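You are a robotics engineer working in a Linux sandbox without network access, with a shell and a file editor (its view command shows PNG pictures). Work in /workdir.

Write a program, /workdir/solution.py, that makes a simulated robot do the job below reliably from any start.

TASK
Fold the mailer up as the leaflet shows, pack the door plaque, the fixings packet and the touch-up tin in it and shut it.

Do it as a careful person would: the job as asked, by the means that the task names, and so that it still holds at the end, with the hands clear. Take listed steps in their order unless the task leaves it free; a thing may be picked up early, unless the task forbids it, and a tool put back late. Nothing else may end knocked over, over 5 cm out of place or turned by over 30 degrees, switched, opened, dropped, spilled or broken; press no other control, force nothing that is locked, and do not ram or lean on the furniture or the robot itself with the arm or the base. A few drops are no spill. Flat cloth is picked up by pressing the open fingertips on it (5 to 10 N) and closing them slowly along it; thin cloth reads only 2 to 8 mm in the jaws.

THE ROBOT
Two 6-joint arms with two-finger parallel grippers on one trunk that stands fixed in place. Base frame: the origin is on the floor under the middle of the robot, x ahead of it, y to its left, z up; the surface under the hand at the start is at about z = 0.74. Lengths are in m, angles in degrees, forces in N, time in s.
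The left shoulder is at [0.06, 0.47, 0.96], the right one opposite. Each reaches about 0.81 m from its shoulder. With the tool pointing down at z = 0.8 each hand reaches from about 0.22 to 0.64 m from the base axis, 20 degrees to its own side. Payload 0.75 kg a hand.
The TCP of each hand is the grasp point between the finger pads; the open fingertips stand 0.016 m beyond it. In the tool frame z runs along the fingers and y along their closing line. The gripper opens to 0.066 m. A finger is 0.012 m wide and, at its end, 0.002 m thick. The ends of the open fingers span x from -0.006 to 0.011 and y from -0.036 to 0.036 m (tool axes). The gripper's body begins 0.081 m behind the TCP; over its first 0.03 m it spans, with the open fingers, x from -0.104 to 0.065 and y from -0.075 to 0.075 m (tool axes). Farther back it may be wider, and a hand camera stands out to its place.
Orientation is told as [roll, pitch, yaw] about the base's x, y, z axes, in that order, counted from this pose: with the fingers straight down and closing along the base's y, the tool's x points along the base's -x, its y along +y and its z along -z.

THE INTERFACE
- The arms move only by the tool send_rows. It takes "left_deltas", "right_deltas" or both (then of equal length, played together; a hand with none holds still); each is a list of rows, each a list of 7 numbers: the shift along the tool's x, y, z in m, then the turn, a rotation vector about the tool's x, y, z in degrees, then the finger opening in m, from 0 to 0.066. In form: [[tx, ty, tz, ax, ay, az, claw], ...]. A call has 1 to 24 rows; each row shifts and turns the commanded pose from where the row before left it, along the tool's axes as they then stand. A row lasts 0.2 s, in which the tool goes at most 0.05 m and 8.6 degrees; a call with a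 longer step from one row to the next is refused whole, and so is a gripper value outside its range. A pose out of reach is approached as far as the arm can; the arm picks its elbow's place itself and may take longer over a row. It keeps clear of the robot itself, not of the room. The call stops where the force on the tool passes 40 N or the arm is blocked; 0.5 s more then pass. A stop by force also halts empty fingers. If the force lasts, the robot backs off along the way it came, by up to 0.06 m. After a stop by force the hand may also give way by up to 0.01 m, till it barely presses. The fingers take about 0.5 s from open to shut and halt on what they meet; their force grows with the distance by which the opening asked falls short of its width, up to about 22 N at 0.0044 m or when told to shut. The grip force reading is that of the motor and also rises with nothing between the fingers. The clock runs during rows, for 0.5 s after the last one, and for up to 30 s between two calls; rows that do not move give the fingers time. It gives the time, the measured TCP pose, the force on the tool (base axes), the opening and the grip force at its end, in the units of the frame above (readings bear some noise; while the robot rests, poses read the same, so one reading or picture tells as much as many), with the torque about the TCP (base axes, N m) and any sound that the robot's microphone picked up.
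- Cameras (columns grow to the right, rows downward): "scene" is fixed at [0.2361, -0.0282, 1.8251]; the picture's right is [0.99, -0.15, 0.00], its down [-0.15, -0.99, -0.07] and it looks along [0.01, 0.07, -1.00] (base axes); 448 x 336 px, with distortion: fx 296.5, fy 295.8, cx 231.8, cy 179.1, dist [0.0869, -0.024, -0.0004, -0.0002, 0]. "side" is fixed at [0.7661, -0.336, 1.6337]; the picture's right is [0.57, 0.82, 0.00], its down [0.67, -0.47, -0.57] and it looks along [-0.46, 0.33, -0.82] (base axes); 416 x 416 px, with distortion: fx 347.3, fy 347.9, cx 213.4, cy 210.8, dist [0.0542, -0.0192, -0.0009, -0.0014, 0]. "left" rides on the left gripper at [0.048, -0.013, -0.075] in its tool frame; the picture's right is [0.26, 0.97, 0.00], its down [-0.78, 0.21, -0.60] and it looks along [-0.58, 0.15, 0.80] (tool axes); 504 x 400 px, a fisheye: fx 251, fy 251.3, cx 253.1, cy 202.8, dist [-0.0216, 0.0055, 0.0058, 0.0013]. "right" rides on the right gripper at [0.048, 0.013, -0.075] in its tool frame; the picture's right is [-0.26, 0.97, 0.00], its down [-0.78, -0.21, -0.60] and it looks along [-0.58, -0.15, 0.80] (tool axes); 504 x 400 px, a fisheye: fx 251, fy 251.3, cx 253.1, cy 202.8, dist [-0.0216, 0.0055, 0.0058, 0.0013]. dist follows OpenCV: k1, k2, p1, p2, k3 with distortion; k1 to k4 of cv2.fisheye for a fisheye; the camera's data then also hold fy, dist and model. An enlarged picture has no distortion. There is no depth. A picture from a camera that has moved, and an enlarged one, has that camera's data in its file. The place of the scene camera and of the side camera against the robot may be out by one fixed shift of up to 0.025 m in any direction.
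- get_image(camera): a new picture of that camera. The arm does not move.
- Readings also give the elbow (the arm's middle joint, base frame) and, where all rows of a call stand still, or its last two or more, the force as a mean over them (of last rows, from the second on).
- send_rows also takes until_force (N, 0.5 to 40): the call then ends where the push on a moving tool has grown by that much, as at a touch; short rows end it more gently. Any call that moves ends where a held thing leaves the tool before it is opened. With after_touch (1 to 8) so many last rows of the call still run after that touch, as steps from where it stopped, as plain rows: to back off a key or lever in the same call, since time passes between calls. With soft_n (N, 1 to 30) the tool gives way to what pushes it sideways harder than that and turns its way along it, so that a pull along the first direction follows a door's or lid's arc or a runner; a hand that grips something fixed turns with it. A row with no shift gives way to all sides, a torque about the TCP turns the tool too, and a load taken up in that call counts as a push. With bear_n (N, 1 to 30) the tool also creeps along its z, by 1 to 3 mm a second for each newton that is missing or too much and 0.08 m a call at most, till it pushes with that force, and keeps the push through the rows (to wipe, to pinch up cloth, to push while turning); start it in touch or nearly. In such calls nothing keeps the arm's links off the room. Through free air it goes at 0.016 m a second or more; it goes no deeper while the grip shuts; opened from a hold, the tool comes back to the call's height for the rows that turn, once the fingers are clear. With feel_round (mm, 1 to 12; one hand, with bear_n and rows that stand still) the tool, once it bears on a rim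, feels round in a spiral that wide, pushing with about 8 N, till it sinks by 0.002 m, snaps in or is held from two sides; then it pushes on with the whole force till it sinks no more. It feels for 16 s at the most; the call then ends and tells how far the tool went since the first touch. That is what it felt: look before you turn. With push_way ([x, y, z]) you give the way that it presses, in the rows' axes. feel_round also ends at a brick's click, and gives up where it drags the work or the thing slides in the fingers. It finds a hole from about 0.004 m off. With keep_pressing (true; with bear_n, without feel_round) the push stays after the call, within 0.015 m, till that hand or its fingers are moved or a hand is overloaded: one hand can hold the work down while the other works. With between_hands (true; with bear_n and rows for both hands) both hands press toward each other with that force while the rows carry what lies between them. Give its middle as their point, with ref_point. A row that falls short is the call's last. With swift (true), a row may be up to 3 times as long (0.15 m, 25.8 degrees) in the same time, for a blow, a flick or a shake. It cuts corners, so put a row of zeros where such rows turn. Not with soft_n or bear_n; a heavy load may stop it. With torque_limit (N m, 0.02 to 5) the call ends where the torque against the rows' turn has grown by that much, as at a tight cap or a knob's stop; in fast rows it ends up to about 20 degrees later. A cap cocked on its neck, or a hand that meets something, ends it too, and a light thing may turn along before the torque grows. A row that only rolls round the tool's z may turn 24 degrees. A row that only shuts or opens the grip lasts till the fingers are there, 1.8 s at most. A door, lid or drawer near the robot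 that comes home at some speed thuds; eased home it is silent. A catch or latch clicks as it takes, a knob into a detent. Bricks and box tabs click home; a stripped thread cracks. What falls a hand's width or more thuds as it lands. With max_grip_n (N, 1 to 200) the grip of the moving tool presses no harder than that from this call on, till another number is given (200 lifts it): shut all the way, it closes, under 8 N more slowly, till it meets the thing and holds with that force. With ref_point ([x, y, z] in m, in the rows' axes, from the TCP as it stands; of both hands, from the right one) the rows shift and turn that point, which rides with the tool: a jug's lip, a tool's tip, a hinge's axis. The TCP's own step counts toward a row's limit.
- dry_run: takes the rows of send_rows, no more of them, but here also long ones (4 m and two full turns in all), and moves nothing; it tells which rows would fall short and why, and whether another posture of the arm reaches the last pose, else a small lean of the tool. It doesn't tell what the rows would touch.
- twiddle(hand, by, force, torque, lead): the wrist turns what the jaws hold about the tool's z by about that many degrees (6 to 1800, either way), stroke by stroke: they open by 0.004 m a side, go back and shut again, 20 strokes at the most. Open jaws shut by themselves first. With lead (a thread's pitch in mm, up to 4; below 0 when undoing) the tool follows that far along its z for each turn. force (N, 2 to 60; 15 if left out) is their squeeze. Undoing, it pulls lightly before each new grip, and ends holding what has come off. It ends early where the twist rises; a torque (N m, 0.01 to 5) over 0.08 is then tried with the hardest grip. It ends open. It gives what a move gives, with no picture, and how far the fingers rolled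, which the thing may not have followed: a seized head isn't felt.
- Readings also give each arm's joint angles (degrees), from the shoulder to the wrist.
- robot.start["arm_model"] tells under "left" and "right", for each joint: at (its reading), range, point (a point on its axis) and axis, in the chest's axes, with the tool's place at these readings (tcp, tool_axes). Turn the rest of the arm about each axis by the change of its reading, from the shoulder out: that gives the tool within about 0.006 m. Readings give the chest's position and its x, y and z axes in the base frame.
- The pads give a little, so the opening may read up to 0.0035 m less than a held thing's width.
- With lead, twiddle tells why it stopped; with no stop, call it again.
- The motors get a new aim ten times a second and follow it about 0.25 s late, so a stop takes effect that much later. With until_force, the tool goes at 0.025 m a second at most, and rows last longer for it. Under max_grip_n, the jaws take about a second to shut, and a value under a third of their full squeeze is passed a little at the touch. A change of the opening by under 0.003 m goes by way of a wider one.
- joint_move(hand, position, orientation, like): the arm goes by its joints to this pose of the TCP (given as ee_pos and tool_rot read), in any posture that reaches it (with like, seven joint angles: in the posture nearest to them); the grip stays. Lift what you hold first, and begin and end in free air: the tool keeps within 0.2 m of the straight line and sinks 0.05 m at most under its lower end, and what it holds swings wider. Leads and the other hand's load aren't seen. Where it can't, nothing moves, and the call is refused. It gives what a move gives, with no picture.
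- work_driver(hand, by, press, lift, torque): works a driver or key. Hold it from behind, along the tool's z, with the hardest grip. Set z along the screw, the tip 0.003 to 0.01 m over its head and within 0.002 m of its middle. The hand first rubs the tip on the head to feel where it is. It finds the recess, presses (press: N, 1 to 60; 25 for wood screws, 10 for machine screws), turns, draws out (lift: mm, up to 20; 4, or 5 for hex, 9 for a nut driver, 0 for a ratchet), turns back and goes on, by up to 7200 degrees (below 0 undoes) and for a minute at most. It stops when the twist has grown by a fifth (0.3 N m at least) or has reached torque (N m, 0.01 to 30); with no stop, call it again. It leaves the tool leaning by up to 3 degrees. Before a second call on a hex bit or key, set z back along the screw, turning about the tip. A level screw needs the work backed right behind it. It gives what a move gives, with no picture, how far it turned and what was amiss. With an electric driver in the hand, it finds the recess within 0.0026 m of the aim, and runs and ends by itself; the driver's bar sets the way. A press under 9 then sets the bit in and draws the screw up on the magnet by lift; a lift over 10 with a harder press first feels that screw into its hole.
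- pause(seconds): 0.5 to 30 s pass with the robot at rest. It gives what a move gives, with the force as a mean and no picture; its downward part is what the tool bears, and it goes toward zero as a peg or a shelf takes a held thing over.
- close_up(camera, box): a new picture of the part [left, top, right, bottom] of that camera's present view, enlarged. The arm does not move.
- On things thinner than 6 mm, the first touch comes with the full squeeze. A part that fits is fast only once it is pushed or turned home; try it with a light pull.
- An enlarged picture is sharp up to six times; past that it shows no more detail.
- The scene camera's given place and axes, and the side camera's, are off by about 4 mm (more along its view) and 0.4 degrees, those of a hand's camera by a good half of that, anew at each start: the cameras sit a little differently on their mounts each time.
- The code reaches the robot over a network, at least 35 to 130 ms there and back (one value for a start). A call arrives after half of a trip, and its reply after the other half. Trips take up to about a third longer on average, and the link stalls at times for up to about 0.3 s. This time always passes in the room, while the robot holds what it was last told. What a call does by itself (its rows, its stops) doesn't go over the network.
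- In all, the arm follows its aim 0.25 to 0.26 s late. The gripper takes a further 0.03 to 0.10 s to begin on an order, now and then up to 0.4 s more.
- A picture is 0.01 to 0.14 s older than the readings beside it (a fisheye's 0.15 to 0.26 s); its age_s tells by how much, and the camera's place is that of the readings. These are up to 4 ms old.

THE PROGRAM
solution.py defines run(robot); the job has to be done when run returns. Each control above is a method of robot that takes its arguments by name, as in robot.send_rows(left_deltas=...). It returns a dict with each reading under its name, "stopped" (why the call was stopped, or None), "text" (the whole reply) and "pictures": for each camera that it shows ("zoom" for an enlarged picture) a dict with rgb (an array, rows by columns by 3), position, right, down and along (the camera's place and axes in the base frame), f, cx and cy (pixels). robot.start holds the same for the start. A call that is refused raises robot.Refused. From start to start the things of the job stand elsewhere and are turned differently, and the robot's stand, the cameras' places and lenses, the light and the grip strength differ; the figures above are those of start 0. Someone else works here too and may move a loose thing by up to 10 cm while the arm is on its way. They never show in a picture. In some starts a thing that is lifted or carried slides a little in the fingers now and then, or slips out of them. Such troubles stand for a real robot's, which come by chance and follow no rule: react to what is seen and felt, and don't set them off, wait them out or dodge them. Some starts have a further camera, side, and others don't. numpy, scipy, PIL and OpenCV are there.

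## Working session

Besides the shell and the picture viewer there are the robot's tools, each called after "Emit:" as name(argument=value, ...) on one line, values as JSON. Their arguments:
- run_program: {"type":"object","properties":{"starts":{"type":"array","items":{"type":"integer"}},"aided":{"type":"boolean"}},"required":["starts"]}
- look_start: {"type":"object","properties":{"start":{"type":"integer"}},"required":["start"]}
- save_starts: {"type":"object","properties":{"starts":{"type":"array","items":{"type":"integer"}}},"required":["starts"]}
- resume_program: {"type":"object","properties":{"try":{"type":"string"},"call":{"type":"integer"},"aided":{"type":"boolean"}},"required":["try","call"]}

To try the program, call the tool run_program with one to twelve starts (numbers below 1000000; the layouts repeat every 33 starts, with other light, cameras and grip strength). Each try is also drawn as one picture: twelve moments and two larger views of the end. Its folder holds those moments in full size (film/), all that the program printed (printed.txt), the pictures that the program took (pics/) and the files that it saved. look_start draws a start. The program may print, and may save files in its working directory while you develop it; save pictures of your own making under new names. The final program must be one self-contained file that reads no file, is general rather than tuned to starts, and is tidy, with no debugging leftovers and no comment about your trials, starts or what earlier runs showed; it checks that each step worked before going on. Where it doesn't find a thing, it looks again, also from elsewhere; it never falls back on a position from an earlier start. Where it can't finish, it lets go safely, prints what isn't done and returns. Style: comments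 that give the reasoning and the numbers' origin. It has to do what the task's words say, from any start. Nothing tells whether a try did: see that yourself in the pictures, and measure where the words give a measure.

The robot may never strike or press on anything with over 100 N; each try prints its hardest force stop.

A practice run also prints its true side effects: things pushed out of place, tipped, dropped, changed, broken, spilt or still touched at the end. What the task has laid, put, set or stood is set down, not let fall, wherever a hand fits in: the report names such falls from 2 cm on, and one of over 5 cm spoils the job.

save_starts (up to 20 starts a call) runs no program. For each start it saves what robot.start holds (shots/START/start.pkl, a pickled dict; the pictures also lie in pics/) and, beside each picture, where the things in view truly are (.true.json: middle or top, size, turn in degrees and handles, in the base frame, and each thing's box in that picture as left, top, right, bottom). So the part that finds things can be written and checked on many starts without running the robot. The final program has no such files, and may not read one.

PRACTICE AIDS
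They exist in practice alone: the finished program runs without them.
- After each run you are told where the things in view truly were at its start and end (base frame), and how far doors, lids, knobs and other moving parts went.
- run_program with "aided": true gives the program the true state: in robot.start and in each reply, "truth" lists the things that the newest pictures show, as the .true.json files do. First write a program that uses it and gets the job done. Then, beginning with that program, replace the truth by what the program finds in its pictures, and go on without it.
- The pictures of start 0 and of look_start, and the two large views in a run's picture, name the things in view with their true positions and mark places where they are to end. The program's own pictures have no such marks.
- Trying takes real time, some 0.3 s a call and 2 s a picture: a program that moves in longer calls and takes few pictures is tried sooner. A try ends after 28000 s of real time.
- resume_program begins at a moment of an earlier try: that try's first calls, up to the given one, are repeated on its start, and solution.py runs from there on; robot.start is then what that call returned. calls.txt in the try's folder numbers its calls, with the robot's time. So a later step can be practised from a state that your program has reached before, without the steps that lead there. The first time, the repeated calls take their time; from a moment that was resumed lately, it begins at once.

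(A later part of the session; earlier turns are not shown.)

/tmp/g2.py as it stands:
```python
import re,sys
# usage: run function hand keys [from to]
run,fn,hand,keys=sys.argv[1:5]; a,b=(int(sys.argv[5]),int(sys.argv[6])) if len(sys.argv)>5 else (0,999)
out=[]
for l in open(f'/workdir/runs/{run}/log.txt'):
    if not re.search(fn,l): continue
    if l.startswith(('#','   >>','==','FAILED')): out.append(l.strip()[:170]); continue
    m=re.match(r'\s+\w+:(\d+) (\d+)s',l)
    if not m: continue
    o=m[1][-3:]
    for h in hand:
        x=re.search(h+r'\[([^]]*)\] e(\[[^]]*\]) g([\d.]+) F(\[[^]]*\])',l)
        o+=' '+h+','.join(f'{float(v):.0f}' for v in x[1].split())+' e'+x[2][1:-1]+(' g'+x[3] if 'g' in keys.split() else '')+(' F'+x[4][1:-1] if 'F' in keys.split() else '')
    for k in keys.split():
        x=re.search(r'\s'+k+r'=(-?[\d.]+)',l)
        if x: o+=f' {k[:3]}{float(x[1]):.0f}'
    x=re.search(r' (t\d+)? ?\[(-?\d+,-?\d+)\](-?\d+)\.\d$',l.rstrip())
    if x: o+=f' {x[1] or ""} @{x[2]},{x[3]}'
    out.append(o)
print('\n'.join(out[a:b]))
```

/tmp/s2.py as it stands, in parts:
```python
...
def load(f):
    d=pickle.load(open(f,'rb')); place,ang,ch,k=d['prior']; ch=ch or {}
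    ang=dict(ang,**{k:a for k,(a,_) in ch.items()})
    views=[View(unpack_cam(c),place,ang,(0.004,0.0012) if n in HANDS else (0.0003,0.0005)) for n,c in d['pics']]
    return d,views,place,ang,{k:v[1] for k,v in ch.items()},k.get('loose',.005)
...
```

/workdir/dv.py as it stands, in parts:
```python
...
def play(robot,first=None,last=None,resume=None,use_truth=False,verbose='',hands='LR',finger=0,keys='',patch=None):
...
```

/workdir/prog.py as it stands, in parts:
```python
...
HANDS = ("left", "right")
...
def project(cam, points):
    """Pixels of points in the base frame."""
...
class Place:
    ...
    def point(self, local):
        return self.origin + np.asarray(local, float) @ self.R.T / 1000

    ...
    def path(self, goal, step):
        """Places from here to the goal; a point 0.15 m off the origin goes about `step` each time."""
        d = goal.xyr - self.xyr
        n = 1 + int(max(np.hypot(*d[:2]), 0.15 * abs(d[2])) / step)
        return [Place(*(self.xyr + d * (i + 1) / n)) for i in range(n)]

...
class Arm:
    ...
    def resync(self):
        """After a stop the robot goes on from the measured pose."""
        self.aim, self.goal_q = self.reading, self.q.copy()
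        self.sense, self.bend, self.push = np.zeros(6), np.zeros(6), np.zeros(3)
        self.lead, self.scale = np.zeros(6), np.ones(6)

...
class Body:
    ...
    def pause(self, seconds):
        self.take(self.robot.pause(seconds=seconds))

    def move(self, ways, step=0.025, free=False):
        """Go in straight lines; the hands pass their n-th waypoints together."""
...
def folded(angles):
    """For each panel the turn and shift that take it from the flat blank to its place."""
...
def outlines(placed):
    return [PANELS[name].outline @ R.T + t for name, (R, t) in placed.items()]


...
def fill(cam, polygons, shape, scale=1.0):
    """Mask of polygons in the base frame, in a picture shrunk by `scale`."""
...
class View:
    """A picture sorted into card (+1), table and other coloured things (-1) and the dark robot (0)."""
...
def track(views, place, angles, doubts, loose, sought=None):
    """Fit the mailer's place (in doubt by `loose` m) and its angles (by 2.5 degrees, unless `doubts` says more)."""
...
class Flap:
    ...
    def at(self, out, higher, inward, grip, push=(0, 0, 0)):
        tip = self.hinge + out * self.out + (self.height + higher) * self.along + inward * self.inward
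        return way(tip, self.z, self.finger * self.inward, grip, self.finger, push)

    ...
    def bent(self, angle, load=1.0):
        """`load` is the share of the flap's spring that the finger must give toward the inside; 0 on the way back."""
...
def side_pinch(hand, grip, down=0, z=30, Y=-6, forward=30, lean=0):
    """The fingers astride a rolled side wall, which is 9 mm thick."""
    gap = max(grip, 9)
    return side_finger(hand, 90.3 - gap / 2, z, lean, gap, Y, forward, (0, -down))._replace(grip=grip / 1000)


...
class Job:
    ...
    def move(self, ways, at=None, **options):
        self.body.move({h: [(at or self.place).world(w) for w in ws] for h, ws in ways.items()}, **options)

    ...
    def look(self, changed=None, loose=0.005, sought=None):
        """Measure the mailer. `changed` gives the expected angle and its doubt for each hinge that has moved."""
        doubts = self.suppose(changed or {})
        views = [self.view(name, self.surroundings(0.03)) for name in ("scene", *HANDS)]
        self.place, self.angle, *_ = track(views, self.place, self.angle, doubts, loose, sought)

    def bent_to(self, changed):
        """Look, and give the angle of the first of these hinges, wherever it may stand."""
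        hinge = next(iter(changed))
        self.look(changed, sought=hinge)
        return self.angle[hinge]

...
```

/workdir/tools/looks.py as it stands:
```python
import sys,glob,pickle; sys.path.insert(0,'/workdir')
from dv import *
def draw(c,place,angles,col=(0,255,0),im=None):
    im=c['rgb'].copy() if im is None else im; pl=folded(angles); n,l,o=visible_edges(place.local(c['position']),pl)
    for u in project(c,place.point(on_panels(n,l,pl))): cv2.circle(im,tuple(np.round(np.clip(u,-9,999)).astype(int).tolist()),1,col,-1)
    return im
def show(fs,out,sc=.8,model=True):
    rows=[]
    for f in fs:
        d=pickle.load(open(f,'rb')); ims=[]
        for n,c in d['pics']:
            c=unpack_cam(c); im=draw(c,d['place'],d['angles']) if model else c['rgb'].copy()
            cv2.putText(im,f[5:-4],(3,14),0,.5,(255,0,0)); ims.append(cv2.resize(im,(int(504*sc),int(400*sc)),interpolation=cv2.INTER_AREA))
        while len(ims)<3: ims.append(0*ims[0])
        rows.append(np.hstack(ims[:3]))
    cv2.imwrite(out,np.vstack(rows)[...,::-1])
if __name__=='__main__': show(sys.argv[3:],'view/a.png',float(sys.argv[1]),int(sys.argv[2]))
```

```bash
cd /workdir; python3 tools/looks.py 1 1 runs/113_start100/look040.pkl runs/113_start104/look044.pkl runs/113_start104/look045.pkl; sed -n '/^class View/,/^def track/p' src/p2_sight.py
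```

```text
class View:
    """A picture sorted into card (+1), table and other coloured things (-1) and the dark robot (0)."""

    SHRINK = 0.5

    def __init__(self, cam, place, angles, doubt, white=None):
        self.cam, self.doubt = cam, np.repeat(doubt, 3)     # how far the camera may be turned and shifted
        rgb = cv2.GaussianBlur(cam["rgb"].astype(np.float32), (0, 0), 0.7) + 4
        if white is None:       # the brightest part of where the mailer is expected tells what white looks like
            near = fill(cam, [place.point(p) for p in outlines(folded(angles))], rgb.shape) > 0
            near = near if near.sum() > 500 else np.ones_like(near)
            low = rgb.min(2)
            white = np.median(rgb[near & (low >= 0.85 * np.percentile(low[near], 97))], 0)
        self.white, self.colour = white, rgb / white
        self.light, high = self.colour.min(2), self.colour.max(2)
        tint = 1 - self.light / high
        self.card = ((tint < 0.24) & (self.light > 0.45)).astype(np.float32) - ((tint > 0.3) & (high > 0.2))
        self.small = cv2.resize(self.card, None, fx=self.SHRINK, fy=self.SHRINK, interpolation=cv2.INTER_AREA)
        dark = ((self.light < 0.4) & (tint < 0.3) | (high < 0.15)).astype(np.uint8)
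        self.hidden = cv2.dilate(cv2.morphologyEx(dark, cv2.MORPH_OPEN, np.ones((7, 7))), np.ones((5, 5))).astype(np.float32)

    def overlap(self, cam, polygons):
        return float(np.sum(self.small * fill(cam, polygons, self.small.shape, self.SHRINK)))

    def match(self, cam, place, placed, radius):
        """Pair the model's visible edge points with the nearest strong end of white, up to `radius` px off."""
        names, local, outward = visible_edges(place.local(cam["position"]), placed)
        along = np.cross(outward, EZ)
        edge_on = np.abs(outward[:, 2]) > 0.5
        for name in set(names[edge_on]):
            panel, these = PANELS[name], edge_on & (names == name)
            nearest = np.linalg.norm(local[these, None, :2] - panel.points[:, :2], axis=2).argmin(1)
            along[these] = np.cross(panel.normals[nearest], EZ)
        points = place.point(on_panels(names, local, placed))
        uv = project(cam, points)
        tangent, away = (project(cam, place.point(on_panels(names, local + d, placed))) - uv for d in (along, outward))
        normal = tangent[:, ::-1] * [1, -1] / (np.linalg.norm(tangent, axis=1, keepdims=True) + 1e-9)
        normal *= np.sign(np.sum(normal * away, 1))[:, None]
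        d = np.arange(-radius - 2, radius + 2.1, 0.5)
        line = uv[:, None] + d[:, None] * normal[:, None]
        light = sample(self.light, line)
        drop = np.nan_to_num((light[:, :-4] - light[:, 4:]) * (light[:, :-4] > 0.45) * (sample(self.hidden, line)[:, 4:] == 0))
        d, i = d[2:-2], np.arange(len(uv))
        j = np.clip(np.argmax(drop * np.exp(-0.5 * (d / radius) ** 2), 1), 1, len(d) - 2)
        a, b, c = drop[i, j - 1], drop[i, j], drop[i, j + 1]
        offset = d[j] + 0.5 * np.clip(0.5 * (a - c) / np.minimum(a - 2 * b + c, -1e-6), -1, 1)
        in_view = (sample(self.hidden, uv[:, None])[:, 0] == 0) & ((points - cam["position"]) @ cam["along"] > 0.02)
        ok = in_view & (b > 0.1)
        return names[ok], local[ok], (uv + offset[:, None] * normal)[ok], normal[ok], names[in_view]


def fit_edges(views, state, x, spread, radii):
    """Fit the unknowns x to the edges; state(x) gives the cameras, the mailer's place and its angles.

    Gives x, the information on it, and for each view the panels of the points that fit and of all in view.
    """
    for radius in radii:
        cams, place, angles = state(x)
        pairs = [view.match(cam, place, folded(angles), radius) for view, cam in zip(views, cams)]

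        def residuals(x):
            cams, place, angles = state(x)
            placed = folded(angles)
            return np.concatenate([np.sum((project(cam, place.point(on_panels(names, local, placed))) - uv) * normal, 1)
                                   for cam, (names, local, uv, normal, _) in zip(cams, pairs)])

        x, r, H = gauss_newton(residuals, x, spread, max(0.8, radius / 4), rounds=2)
    good = np.split(np.abs(r) < 1.2, np.cumsum([len(p[0]) for p in pairs])[:-1])
    return x, H, [(p[0][g], p[4]) for p, g in zip(pairs, good)]


def search(view, place, angles, reach, degrees):
    """The place within `reach` and `degrees` where the model covers the most card; for a camera above."""
    cam, polygons, best = view.cam, outlines(folded(angles)), (-np.inf, place)
    uv = project(cam, place.origin + [[0, 0, 0], [0.01, 0, 0], [0, 0.01, 0]]) * View.SHRINK
    to_table = np.linalg.inv((uv[1:] - uv[0]).T / 0.01)
    n = int(reach / np.linalg.norm(to_table[:, 0]))
    shifts = np.stack(np.meshgrid(*[np.arange(-n, n + 1)] * 2), -1) @ to_table.T
    padded = np.pad(view.small, n)
    for yaw in place.yaw + np.radians(np.arange(-degrees, degrees + 1, 4)):
        turned = Place(*place.xyr[:2], yaw)
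        mask = fill(cam, [turned.point(p) for p in polygons], view.small.shape, View.SHRINK)
        score = cv2.matchTemplate(padded, mask.astype(np.float32), cv2.TM_CCORR)
        score[np.linalg.norm(shifts, axis=2) > reach] = -np.inf
        i = np.unravel_index(score.argmax(), score.shape)
        if score[i] > best[0]:
            best = (score[i], Place(*(place.xyr[:2] + shifts[i]), yaw))
    return best[1]


def edge_score(views, cams, place, angles):
    """How many of the model's edge points lie on an edge in the pictures, less the 3 in 10 that chance gives."""
    placed, total = folded(angles), 0.0
    for view, cam in zip(views, cams):
        names, local, uv, normal, in_view = view.match(cam, place, placed, 3)
        miss = np.sum((project(cam, place.point(on_panels(names, local, placed))) - uv) * normal, 1)
        total += np.sum(np.exp(-miss**2 / 4)) - 0.3 * len(in_view)
    return total


# The share of the first camera's edge points that fit tells whether the mailer was found; the score, of all
# cameras and less what chance gives, tells which of several fits is the best.
Fit = namedtuple("Fit", "place angles share score")


def track(views, place, angles, doubts, loose, sought=None):
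```

View /workdir/view/a.png

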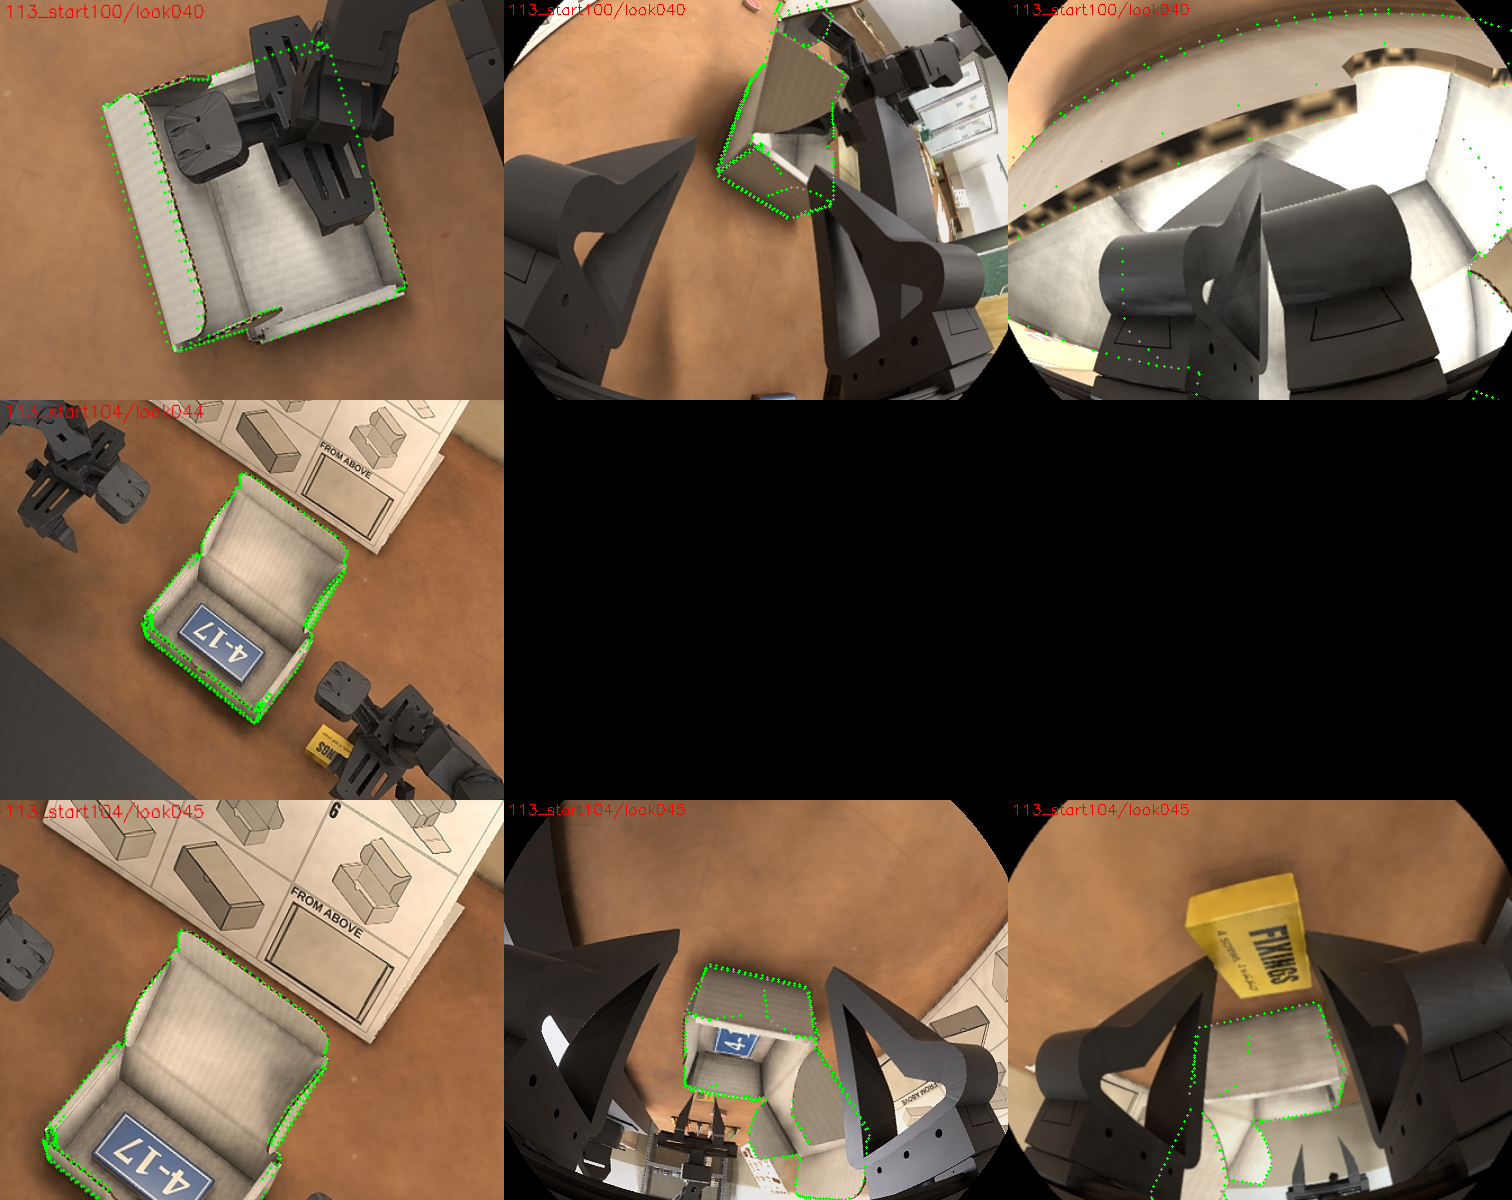

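```bash
cd /workdir; grep -h ">>" runs/113_start113/log.txt | cut -c1-160;  python3 /tmp/g2.py 113_start113 "click_side" L "g F front" | awk 'NR>12' | cut -c1-120 | awk 'NR%2==0'; for s in 99 100 101 102 104 105 106 107 108 109 111; do echo -n "$s: "; grep -E "click_side" runs/113_start$s/log.txt | awk '/>>/{printf "C "; next} /^#/{printf "#"; next} {match($0,/front=[0-9.]+/); f=substr($0,RSTART+6,2); printf "%s ", (RSTART? f:"-")} END{print ""}'; done; python3 tools/looks.py 1 1 runs/113_start113/look024.pkl runs/113_start113/look028.pkl
```

```text
#26 click_side:1682 320s moved[-1,-3,1] err[ 0.2 -0.3 -0.2] Li=91(+18) Lt=90(-12) sh0.76/121
685 L-89,4,29 e1,2,-2 g9.0 F-3,-4,21  @392,15,-100
685 L-88,1,25 e2,-1,-5 g9.1 F-4,-5,20  @390,15,-99
#27 click_side:1682 333s moved[0,-5,2] err[ 0.1 -0.  -0.2] Li=90(+19) Lt=91(-13) sh0.78/121
685 L-88,2,27 e2,0,-4 g9.2 F-2,-3,17  @385,15,-97
685 L-88,0,23 e2,-1,-7 g9.2 F1,-3,14  @384,15,-97
#28 click_side:1682 346s moved[-1,-5,2] err[-0.   0.2 -0.2] Li=90(+18) Lt=90(-13) sh0.76/116
685 L-88,2,27 e2,0,-3 g9.2 F-2,-3,18  @380,16,-96
685 L-87,2,24 e3,0,-6 g9.2 F0,0,14  @380,16,-96
99: 86 #C 86 - #- #C 86 - #
100: 86 #C 86 - #- #C 88 - #
101: 86 #C 86 86 - #- #C - - #
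102: 86 #C 86 C 86 86 C 86 86 #86 #C 86 - #
104: 86 #C 86 - #- #C - - #
105: 86 #C 86 86 #- #C 86 - #
106: C 87 #- #- #C - - #
107: 86 #C 86 - #86 #C 86 - #
108: 86 #C 86 86 C 86 C 86 - #- #C - - #
109: 86 #C 86 86 86 #86 #C 86 - #
111: 86 #C 86 C 86 86 - #- #C - - #
```

View /workdir/view/a.png

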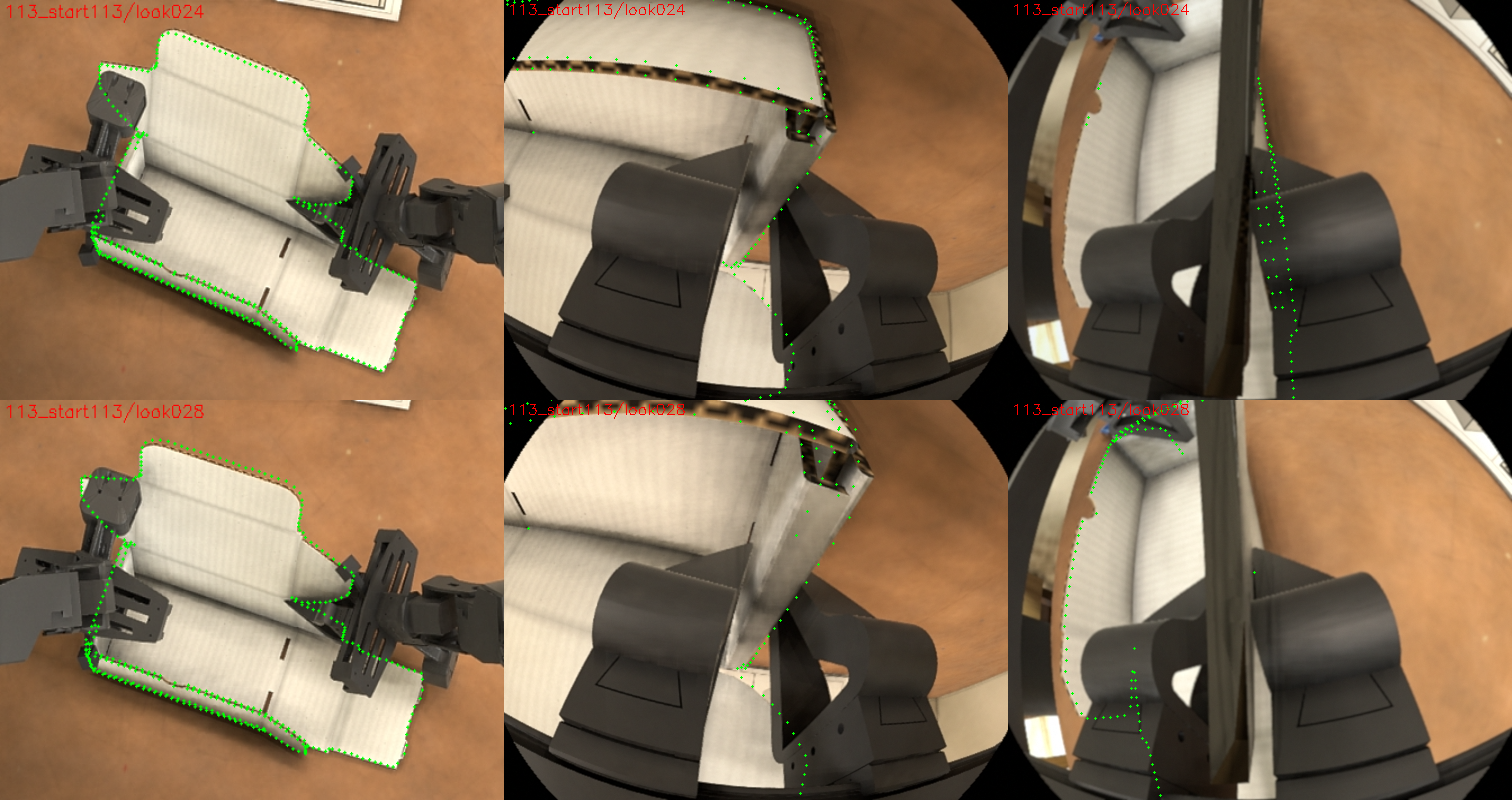

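```bash
cd /workdir; ls runs/113_start113 | head -8; sed -n 196,204p runs/113_start113/calls.txt | cut -c1-200; grep -h ">> click_side" runs/113_start1{02,08,11,06}/log.txt | cut -c1-130; grep -h "heard" runs/11[0-3]_start*/log.txt | awk '{print $2}' | sed 's/:.*//' | sort | uniq -c; for s in 113 99 100 104; do echo == $s; grep -E "^#.*(roll_side|click_side)" runs/113_start$s/log.txt | head -2 | cut -c1-130; python3 /tmp/g2.py 113_start$s "click_side" L "g F" 0 5 | grep -v "^#" | cut -c1-100; done
```

```text
calls.txt
ck_carry_forward.pkl
ck_clear_table.pkl
ck_crease_front.pkl
ck_drag_blank.pkl
ck_left_side.pkl
ck_lift_back.pkl
ck_pinch_back.pkl
196 297.1 s send_rows
197 299.1 s send_rows
198 301.1 s send_rows
199 303.1 s send_rows
200 307.1 s send_rows
201 307.2 s close_up
202 307.3 s get_image
203 307.5 s get_image
204 310.2 s send_rows
   >> click_side:1685 295.8 ['stopped in row 3 (left hand): the force on the tool passed its limit at 54 N (the readings are from 
   >> click_side:1685 297.2 ['stopped in row 5 (left hand): the force on the tool passed its limit at 48 N (the readings are from 
   >> click_side:1685 300.9 ['heard: click, click']
   >> click_side:1685 391.1 ['heard: click, click']
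   >> click_side:1685 292.2 ['stopped in row 7 (left hand): the force on the tool passed its limit at 43 N (the readings are from 
   >> click_side:1685 295.2 ['stopped in row 6 (left hand): the force on the tool passed its limit at 40 N (the readings are from 
   >> click_side:1685 296.4 ['heard: click, click']
   >> click_side:1685 382.6 ['heard: click, click']
   >> click_side:1685 283.0 ['stopped in row 3 (left hand): the force on the tool passed its limit at 51 N (the readings are from 
   >> click_side:1685 284.5 ['heard: click, click', 'stopped in row 5 (left hand): the force on the tool passed its limit at 42 N 
   >> click_side:1685 372.1 ['heard: click, click']
   >> click_side:1680 250.4 ['heard: click, click']
   >> click_side:1685 338.9 ['heard: click, click']
     70 click_side
== 113
#23 roll_side:1670 290s moved[-3,4,-2] err[ 0.4 -0.6  0. ] Li=97(+11) Lo=90(+1) Lt=74(+2) sh0.81/109
#24 click_side:1682 294s moved[-1,3,-1] err[ 0.  -0.5 -0.1] Li=100(+8) sh0.77/132
680 L-90,1,34 e1,-1,4 g8.9 F-2,-8,21  @400,12,-103
685 L-89,-1,29 e1,-3,-1 g9.0 F-9,-12,27  @400,12,-103
685 L-89,-1,27 e1,-3,-3 g9.0 F-8,-10,27  @400,12,-103
685 L-89,-0,26 e1,-2,-5 g9.0 F-8,-10,24  @400,12,-103
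== 99
#23 roll_side:1670 281s moved[-2,2,-1] err[ 0.6 -0.4 -0.1] Li=109(-2) Lt=69(+2) Lo=90(-1) sh0.70/56
#24 click_side:1682 284s moved[-1,1,0] err[ 0.5 -0.3 -0.2]  sh0.70/80
680 L-89,2,28 e1,0,-2 g8.2 F4,2,21  @396,10,-99
>> click_side:1685 287.3 ['heard: click, click']
685 L-89,2,27 e1,0,-4 g9.0 F-10,-9,26  @396,10,-99
690 L-88,3,31 e2,1,1 g20.4 F4,2,-8  @395,10,-98
== 100
#23 roll_side:1670 287s moved[-3,3,-2] err[ 0.4 -0.6  0.1] TILT1 Li=85(+22) Lo=89(+1) Lt=82(-15) sh0.83/102
#24 click_side:1682 290s moved[-2,4,-2] err[ 0.4 -0.2  0. ] Lt=78(-11) Li=90(+16) sh0.86/107
680 L-88,-4,35 e2,-6,5 g15.5 F1,-9,29  @391,4,-99
>> click_side:1685 293.8 ['heard: click, click']
685 L-90,-7,19 e0,-9,-11 g9.4 F-7,-9,19  @391,4,-99
690 L-91,3,32 e0,1,2 g19.6 F7,4,-9  @390,3,-99
== 104
#21 roll_side:1670 247s moved[-2,1,-1] err[ 0.3 -0.1 -0.1] Li=92(+17) Lo=89(+0) Lt=78(-6) sh0.65/120
#22 click_side:1682 250s moved[-3,4,-2] err[ 0.5 -0.  -0.1] Li=92(+16) sh0.69/136
680 L-88,1,37 e2,-1,7 g14.9 F-5,-9,24  @393,9,-97
>> click_side:1685 253.3 ['heard: click, click']
685 L-90,-2,19 e0,-4,-12 g9.5 F1,-3,16  @393,9,-97
690 L-89,7,32 e1,5,2 g19.6 F3,4,-7  @393,9,-97
```

```bash
cd /workdir; cat > /tmp/h1.py <<'E'
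import sys,os,glob,pickle; os.environ['OPENBLAS_NUM_THREADS']='1'; sys.path.insert(0,'/workdir')
import prog; from prog import *
cv2.setNumThreads(1)
def unpack_cam(c): return dict(c,rgb=cv2.imdecode(c['rgb'],1))
out=[]
for f in sorted(glob.glob('/workdir/runs/11[0-3]_start*/look*.pkl')):
    d=pickle.load(open(f,'rb')); k=d['prior'][3]
    if d['kind']!='look' or not k.get('sought'): continue
    place,angles,changed,_=d['prior']; sought=k['sought']
    if sought not in d['now']: continue
    angles=dict(angles,**{n:a for n,(a,_) in changed.items()}); doubts={n:s for n,(_,s) in changed.items()}
    views=[View(unpack_cam(c),place,angles,(0.004,0.0012) if n in HANDS else (0.0003,0.0005)) for n,c in d['pics']]
    rec={}
    def es(vs,cams,at,bent,_e=edge_score):
        polygons=[at.point(p) for p in outlines(folded(bent))]; v=vs[0]
        m=fill(cams[0],polygons,v.small.shape,View.SHRINK); px=np.linalg.norm(np.diff(project(cams[0],at.point([[0,0,0],[1,0,0]])),axis=0))*View.SHRINK
        s=_e(vs,cams,at,bent); rec[bent[sought]]=(s,np.sum(v.small*m)/px**2,np.sum((v.small<0)*m)/px**2); return s
    prog.edge_score=es; fit=track(views,place,angles,doubts,0.005,sought); prog.edge_score=edge_score
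    out.append((f[14:],sought,d['now'][sought],angles[sought],doubts[sought],fit.angles[sought],rec))
    pickle.dump(out,open('/tmp/h1.pkl','wb'))
E
cp prog.py /tmp/prog_113.py; nohup python3 /tmp/h1.py > /tmp/h1.log 2>&1 &
cat > solution.py <<'E'
import sys; sys.path.insert(0,"/workdir")
from dv import *
def test(j):
    j.body.pause(0.5)
    for a in j.arm.values(): a.resync(); a.grip=0
    j.look(loose=0.008)
    j.move({"left":[side_pinch("left",0,4,Y=2,forward=24),side_pinch("left",22,Y=2,forward=24),None,side_pinch("left",30,z=100,Y=-30,forward=24),None,None]})
    print(j.bent_to({"left outer":(90,3),"left top":(83,3),"left inner":(98,3)}))
def run(robot): play(robot,first='left_side',resume='113_start113',patch=test)
E
```

```text
(no output)
```

Emit:
resume_program(try="113_start113", call=200, aided=true)

```text
start 113: the program ran to its end; ended at 312 s after 8 calls; force stops 0; side effects: mailer back is still touched; mailer lid is still touched; mailer right dust is still touched; picture: runs/114_start113/film.png
truly, at the start (base frame, m): mailer middle [0.278, 0.001, 0.741], turned -83.0 degrees; door plaque middle [0.465, 0.377, 0.748], turned 162.0 degrees; mailer inside top [0.282, 0.001, 0.743], turned -83.0 degrees; fixings packet middle [0.541, -0.153, 0.748], turned 17.0 degrees; touch-up tin middle [0.436, -0.398, 0.748], turned 71.0 degrees; mailer left back ear middle [0.348, 0.124, 0.741], turned to 0.0 degrees (shut 90.0, open 0.0); mailer back wall middle [0.364, 0.011, 0.741], turned to -0.0 degrees (shut 90.0, open 0.0); mailer left outer wall middle [0.262, 0.126, 0.741], turned to -0.0 degrees (shut 90.0, open 0.0); mailer left lid wing middle [0.435, 0.127, 0.741], turned to 0.0 degrees (shut 90.0, open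 0.0); mailer left wall top middle [0.258, 0.161, 0.741], turned to 0.0 degrees (shut 90.0, open 0.0); mailer lid middle [0.448, 0.022, 0.741], turned to -0.0 degrees (shut 90.0, open 0.0); mailer left inner wall middle [0.254, 0.196, 0.741], turned to 0.0 degrees (shut 90.0, open 0.0); mailer right inner wall middle [0.303, -0.195, 0.741], turned to 0.0 degrees (shut 90.0, open 0.0); mailer left front ear middle [0.18, 0.103, 0.741], turned to -0.0 degrees (shut 90.0, open 0.0); mailer right wall top middle [0.299, -0.16, 0.741], turned to 0.0 degrees (shut 90.0, open 0.0); mailer right back ear middle [0.377, -0.102, 0.741], turned to 0.0 degrees (shut 90.0, open 0.0)
truly, at the end (base frame, m): mailer middle [0.388, 0.018, 0.743], turned -101.0 degrees; door plaque middle [0.303, 0.356, 0.748], turned -149.0 degrees; mailer inside top [0.392, 0.017, 0.744], turned -101.0 degrees; fixings packet middle [0.518, -0.462, 0.748], turned -30.0 degrees; touch-up tin middle [0.389, -0.443, 0.748], turned 75.0 degrees; mailer left wall top middle [0.405, 0.105, 0.809], turned to 83.0 degrees (shut 90.0, open 0.0); mailer right back ear middle [0.422, -0.105, 0.772], turned to 0.5 degrees (shut 90.0, open 0.0); mailer right lid wing middle [0.436, -0.1, 0.858], turned to 10.2 degrees (shut 90.0, open 0.0); mailer left front ear middle [0.373, 0.112, 0.776], turned to 89.4 degrees (shut 90.0, open 0.0); mailer left outer wall middle [0.406, 0.109, 0.776], turned to 89.6 degrees (shut 90.0, open 0.0); mailer left inner wall middle [0.404, 0.102, 0.778], turned to 96.3 degrees (shut 90.0, open 0.0); mailer left back ear middle [0.437, 0.1, 0.776], turned to 89.4 degrees (shut 90.0, open 0.0); mailer right outer wall middle [0.365, -0.106, 0.742], turned to 1.7 degrees (shut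 90.0, open 0.0); mailer back wall middle [0.444, 0.007, 0.775], turned to 86.2 degrees (shut 90.0, open 0.0); mailer left lid wing middle [0.48, 0.107, 0.859], turned to -0.7 degrees (shut 90.0, open 0.0); mailer right wall top middle [0.358, -0.141, 0.743], turned to 0.1 degrees (shut 90.0, open 0.0)
truly, parts that move: mailer left back ear turns from 90 (shut) to 0 (open) degrees: 0 at the start, 0 to 157.9 on the way, 89.4 at the end; mailer back wall turns from 90 (shut) to 0 (open) degrees: -0 at the start, -0 to 90.2 on the way, 86.2 at the end; mailer left outer wall turns from 90 (shut) to 0 (open) degrees: -0 at the start, -0 to 90.4 on the way, 89.6 at the end; mailer left lid wing turns from 90 (shut) to 0 (open) degrees: 0 at the start, -0.7 to 1.3 on the way, -0.7 at the end; mailer left wall top turns from 90 (shut) to 0 (open) degrees: 0 at the start, 0 to 98.6 on the way, 83 at the end; mailer lid turns from 90 (shut) to 0 (open) degrees: -0 at the start, -24 to 10.2 on the way, -13.4 at the end; mailer left inner wall turns from 90 (shut) to 0 (open) degrees: 0 at the start, -0.1 to 100.4 on the way, 96.3 at the end; mailer right inner wall turns from 90 (shut) to 0 (open) degrees: 0 at the start, 0 to 0 on the way, -0 at the end
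#24  308s moved[-2,2,-1] err[ 0.2 -0.8 -0. ] Li=94(+14) Lt=86(-9) sh0.75/132
#25  312s moved[-2,-11,2] err[ 0.5  0.6 -0.3] TILT1 Lt=83(+0) Lo=90(-1) Li=96(+2) sh0.80/176
89.0788451449483
```

```bash
cd /workdir; cat /tmp/h1.log; pgrep -f h1.py; cat > /tmp/h2.py <<'E'
import pickle,numpy as np
out=pickle.load(open('/tmp/h1.pkl','rb')); print(len(out))
for wa,wt in((0,0),(0.005,0),(0.01,0),(0.02,0),(0,0.01),(0,0.02),(0,0.04)):
    bad=[]; marg=[]
    for f,k,true,prior,doubt,est,rec in out:
        a=np.array(list(rec)); v=np.array(list(rec.values())); s=v[:,0]+wa*v[:,1]-wt*v[:,2]+4*np.exp(-((a-prior)/doubt/2)**2)
        e=a[s.argmax()]
        if abs(e-true)>7: bad.append(f'{f[:-4].replace("_start","-").replace("/look",":")} {k[0]+k[-4:]} {true:.0f}>{e:.0f}')
        far=abs(a-true)>15; marg.append((s[~far].max()-s[far].max(),k))
    print(wa,wt,len(bad),bad[:8],[(round(m),k[0]+k[-4:]) for m,k in sorted(marg)[:8]])
E
python3 /tmp/h2.py
```

```text
502
0 0 10 ['110-38:019 front 86>75', '110-45:016 front 86>75', '111-68:036 rwing 91>99', '112-90:035 ttuck 46>36', '112-91:034 ttuck 43>51', '113-100:040 lwing 95>-12', '113-100:041 lwing 98>-12', '113-100:042 lwing 99>-12'] [(-7, 'lwing'), (-5, 'lwing'), (-5, 'lwing'), (-4, 'lwing'), (0, 'r ear'), (2, 'rwing'), (3, 'rwing'), (3, 'ttuck')]
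0.005 0 7 ['110-38:019 front 86>75', '110-45:016 front 86>75', '111-68:036 rwing 91>99', '111-76:037 rwing 93>102', '112-90:035 ttuck 46>36', '112-91:034 ttuck 43>51', '113-107:037 rwing 95>108'] [(0, 'r ear'), (0, 'lwing'), (2, 'ttuck'), (2, 'rwing'), (3, 'ttuck'), (3, 'ttuck'), (4, 'lwing'), (4, 'lwing')]
0.01 0 7 ['110-38:019 front 86>75', '110-45:016 front 86>75', '111-68:036 rwing 91>99', '111-76:037 rwing 93>102', '112-70:036 ttuck 42>57', '112-91:034 ttuck 43>51', '113-107:037 rwing 95>108'] [(0, 'ttuck'), (0, 'r ear'), (1, 'ttuck'), (2, 'rwing'), (3, 'ttuck'), (3, 'ttuck'), (5, 'lwing'), (6, 'rwing')]
0.02 0 7 ['110-38:019 front 86>75', '110-45:016 front 86>75', '111-68:036 rwing 91>99', '111-76:037 rwing 93>102', '112-70:036 ttuck 42>57', '112-91:034 ttuck 43>51', '113-107:037 rwing 95>108'] [(0, 'ttuck'), (0, 'r ear'), (0, 'ttuck'), (0, 'ttuck'), (2, 'rwing'), (3, 'ttuck'), (4, 'ttuck'), (6, 'rwing')]
0 0.01 8 ['110-38:019 front 86>75', '110-45:016 front 86>75', '111-68:036 rwing 91>99', '111-76:037 rwing 93>102', '112-70:036 ttuck 42>57', '112-89:038 rwing 17>72', '112-91:034 ttuck 43>51', '113-107:037 rwing 95>108'] [(0, 'ttuck'), (0, 'rwing'), (0, 'r ear'), (1, 'ttuck'), (2, 'rwing'), (3, 'ttuck'), (3, 'ttuck'), (5, 'lwing')]
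0 0.02 11 ['110-38:019 front 86>75', '110-45:016 front 86>75', '111-68:036 rwing 91>99', '111-72:034 ttuck 42>57', '111-76:037 rwing 93>102', '111-79:036 ttuck 40>51', '112-70:036 ttuck 42>57', '112-89:038 rwing 17>72'] [(-2, 'rwing'), (-1, 'ttuck'), (0, 'ttuck'), (0, 'r ear'), (0, 'ttuck'), (1, 'ttuck'), (2, 'rwing'), (2, 'bback')]
0 0.04 15 ['110-38:019 front 86>78', '110-45:016 front 86>78', '111-68:036 rwing 91>99', '111-72:034 ttuck 42>57', '111-76:037 rwing 93>102', '111-79:036 ttuck 40>51', '111-81:015 bback 57>90', '112-70:036 ttuck 42>51'] [(-12, 'bback'), (-7, 'rwing'), (-2, 'ttuck'), (0, 'ttuck'), (0, 'ttuck'), (0, 'r ear'), (1, 'ttuck'), (2, 'rwing')]
```

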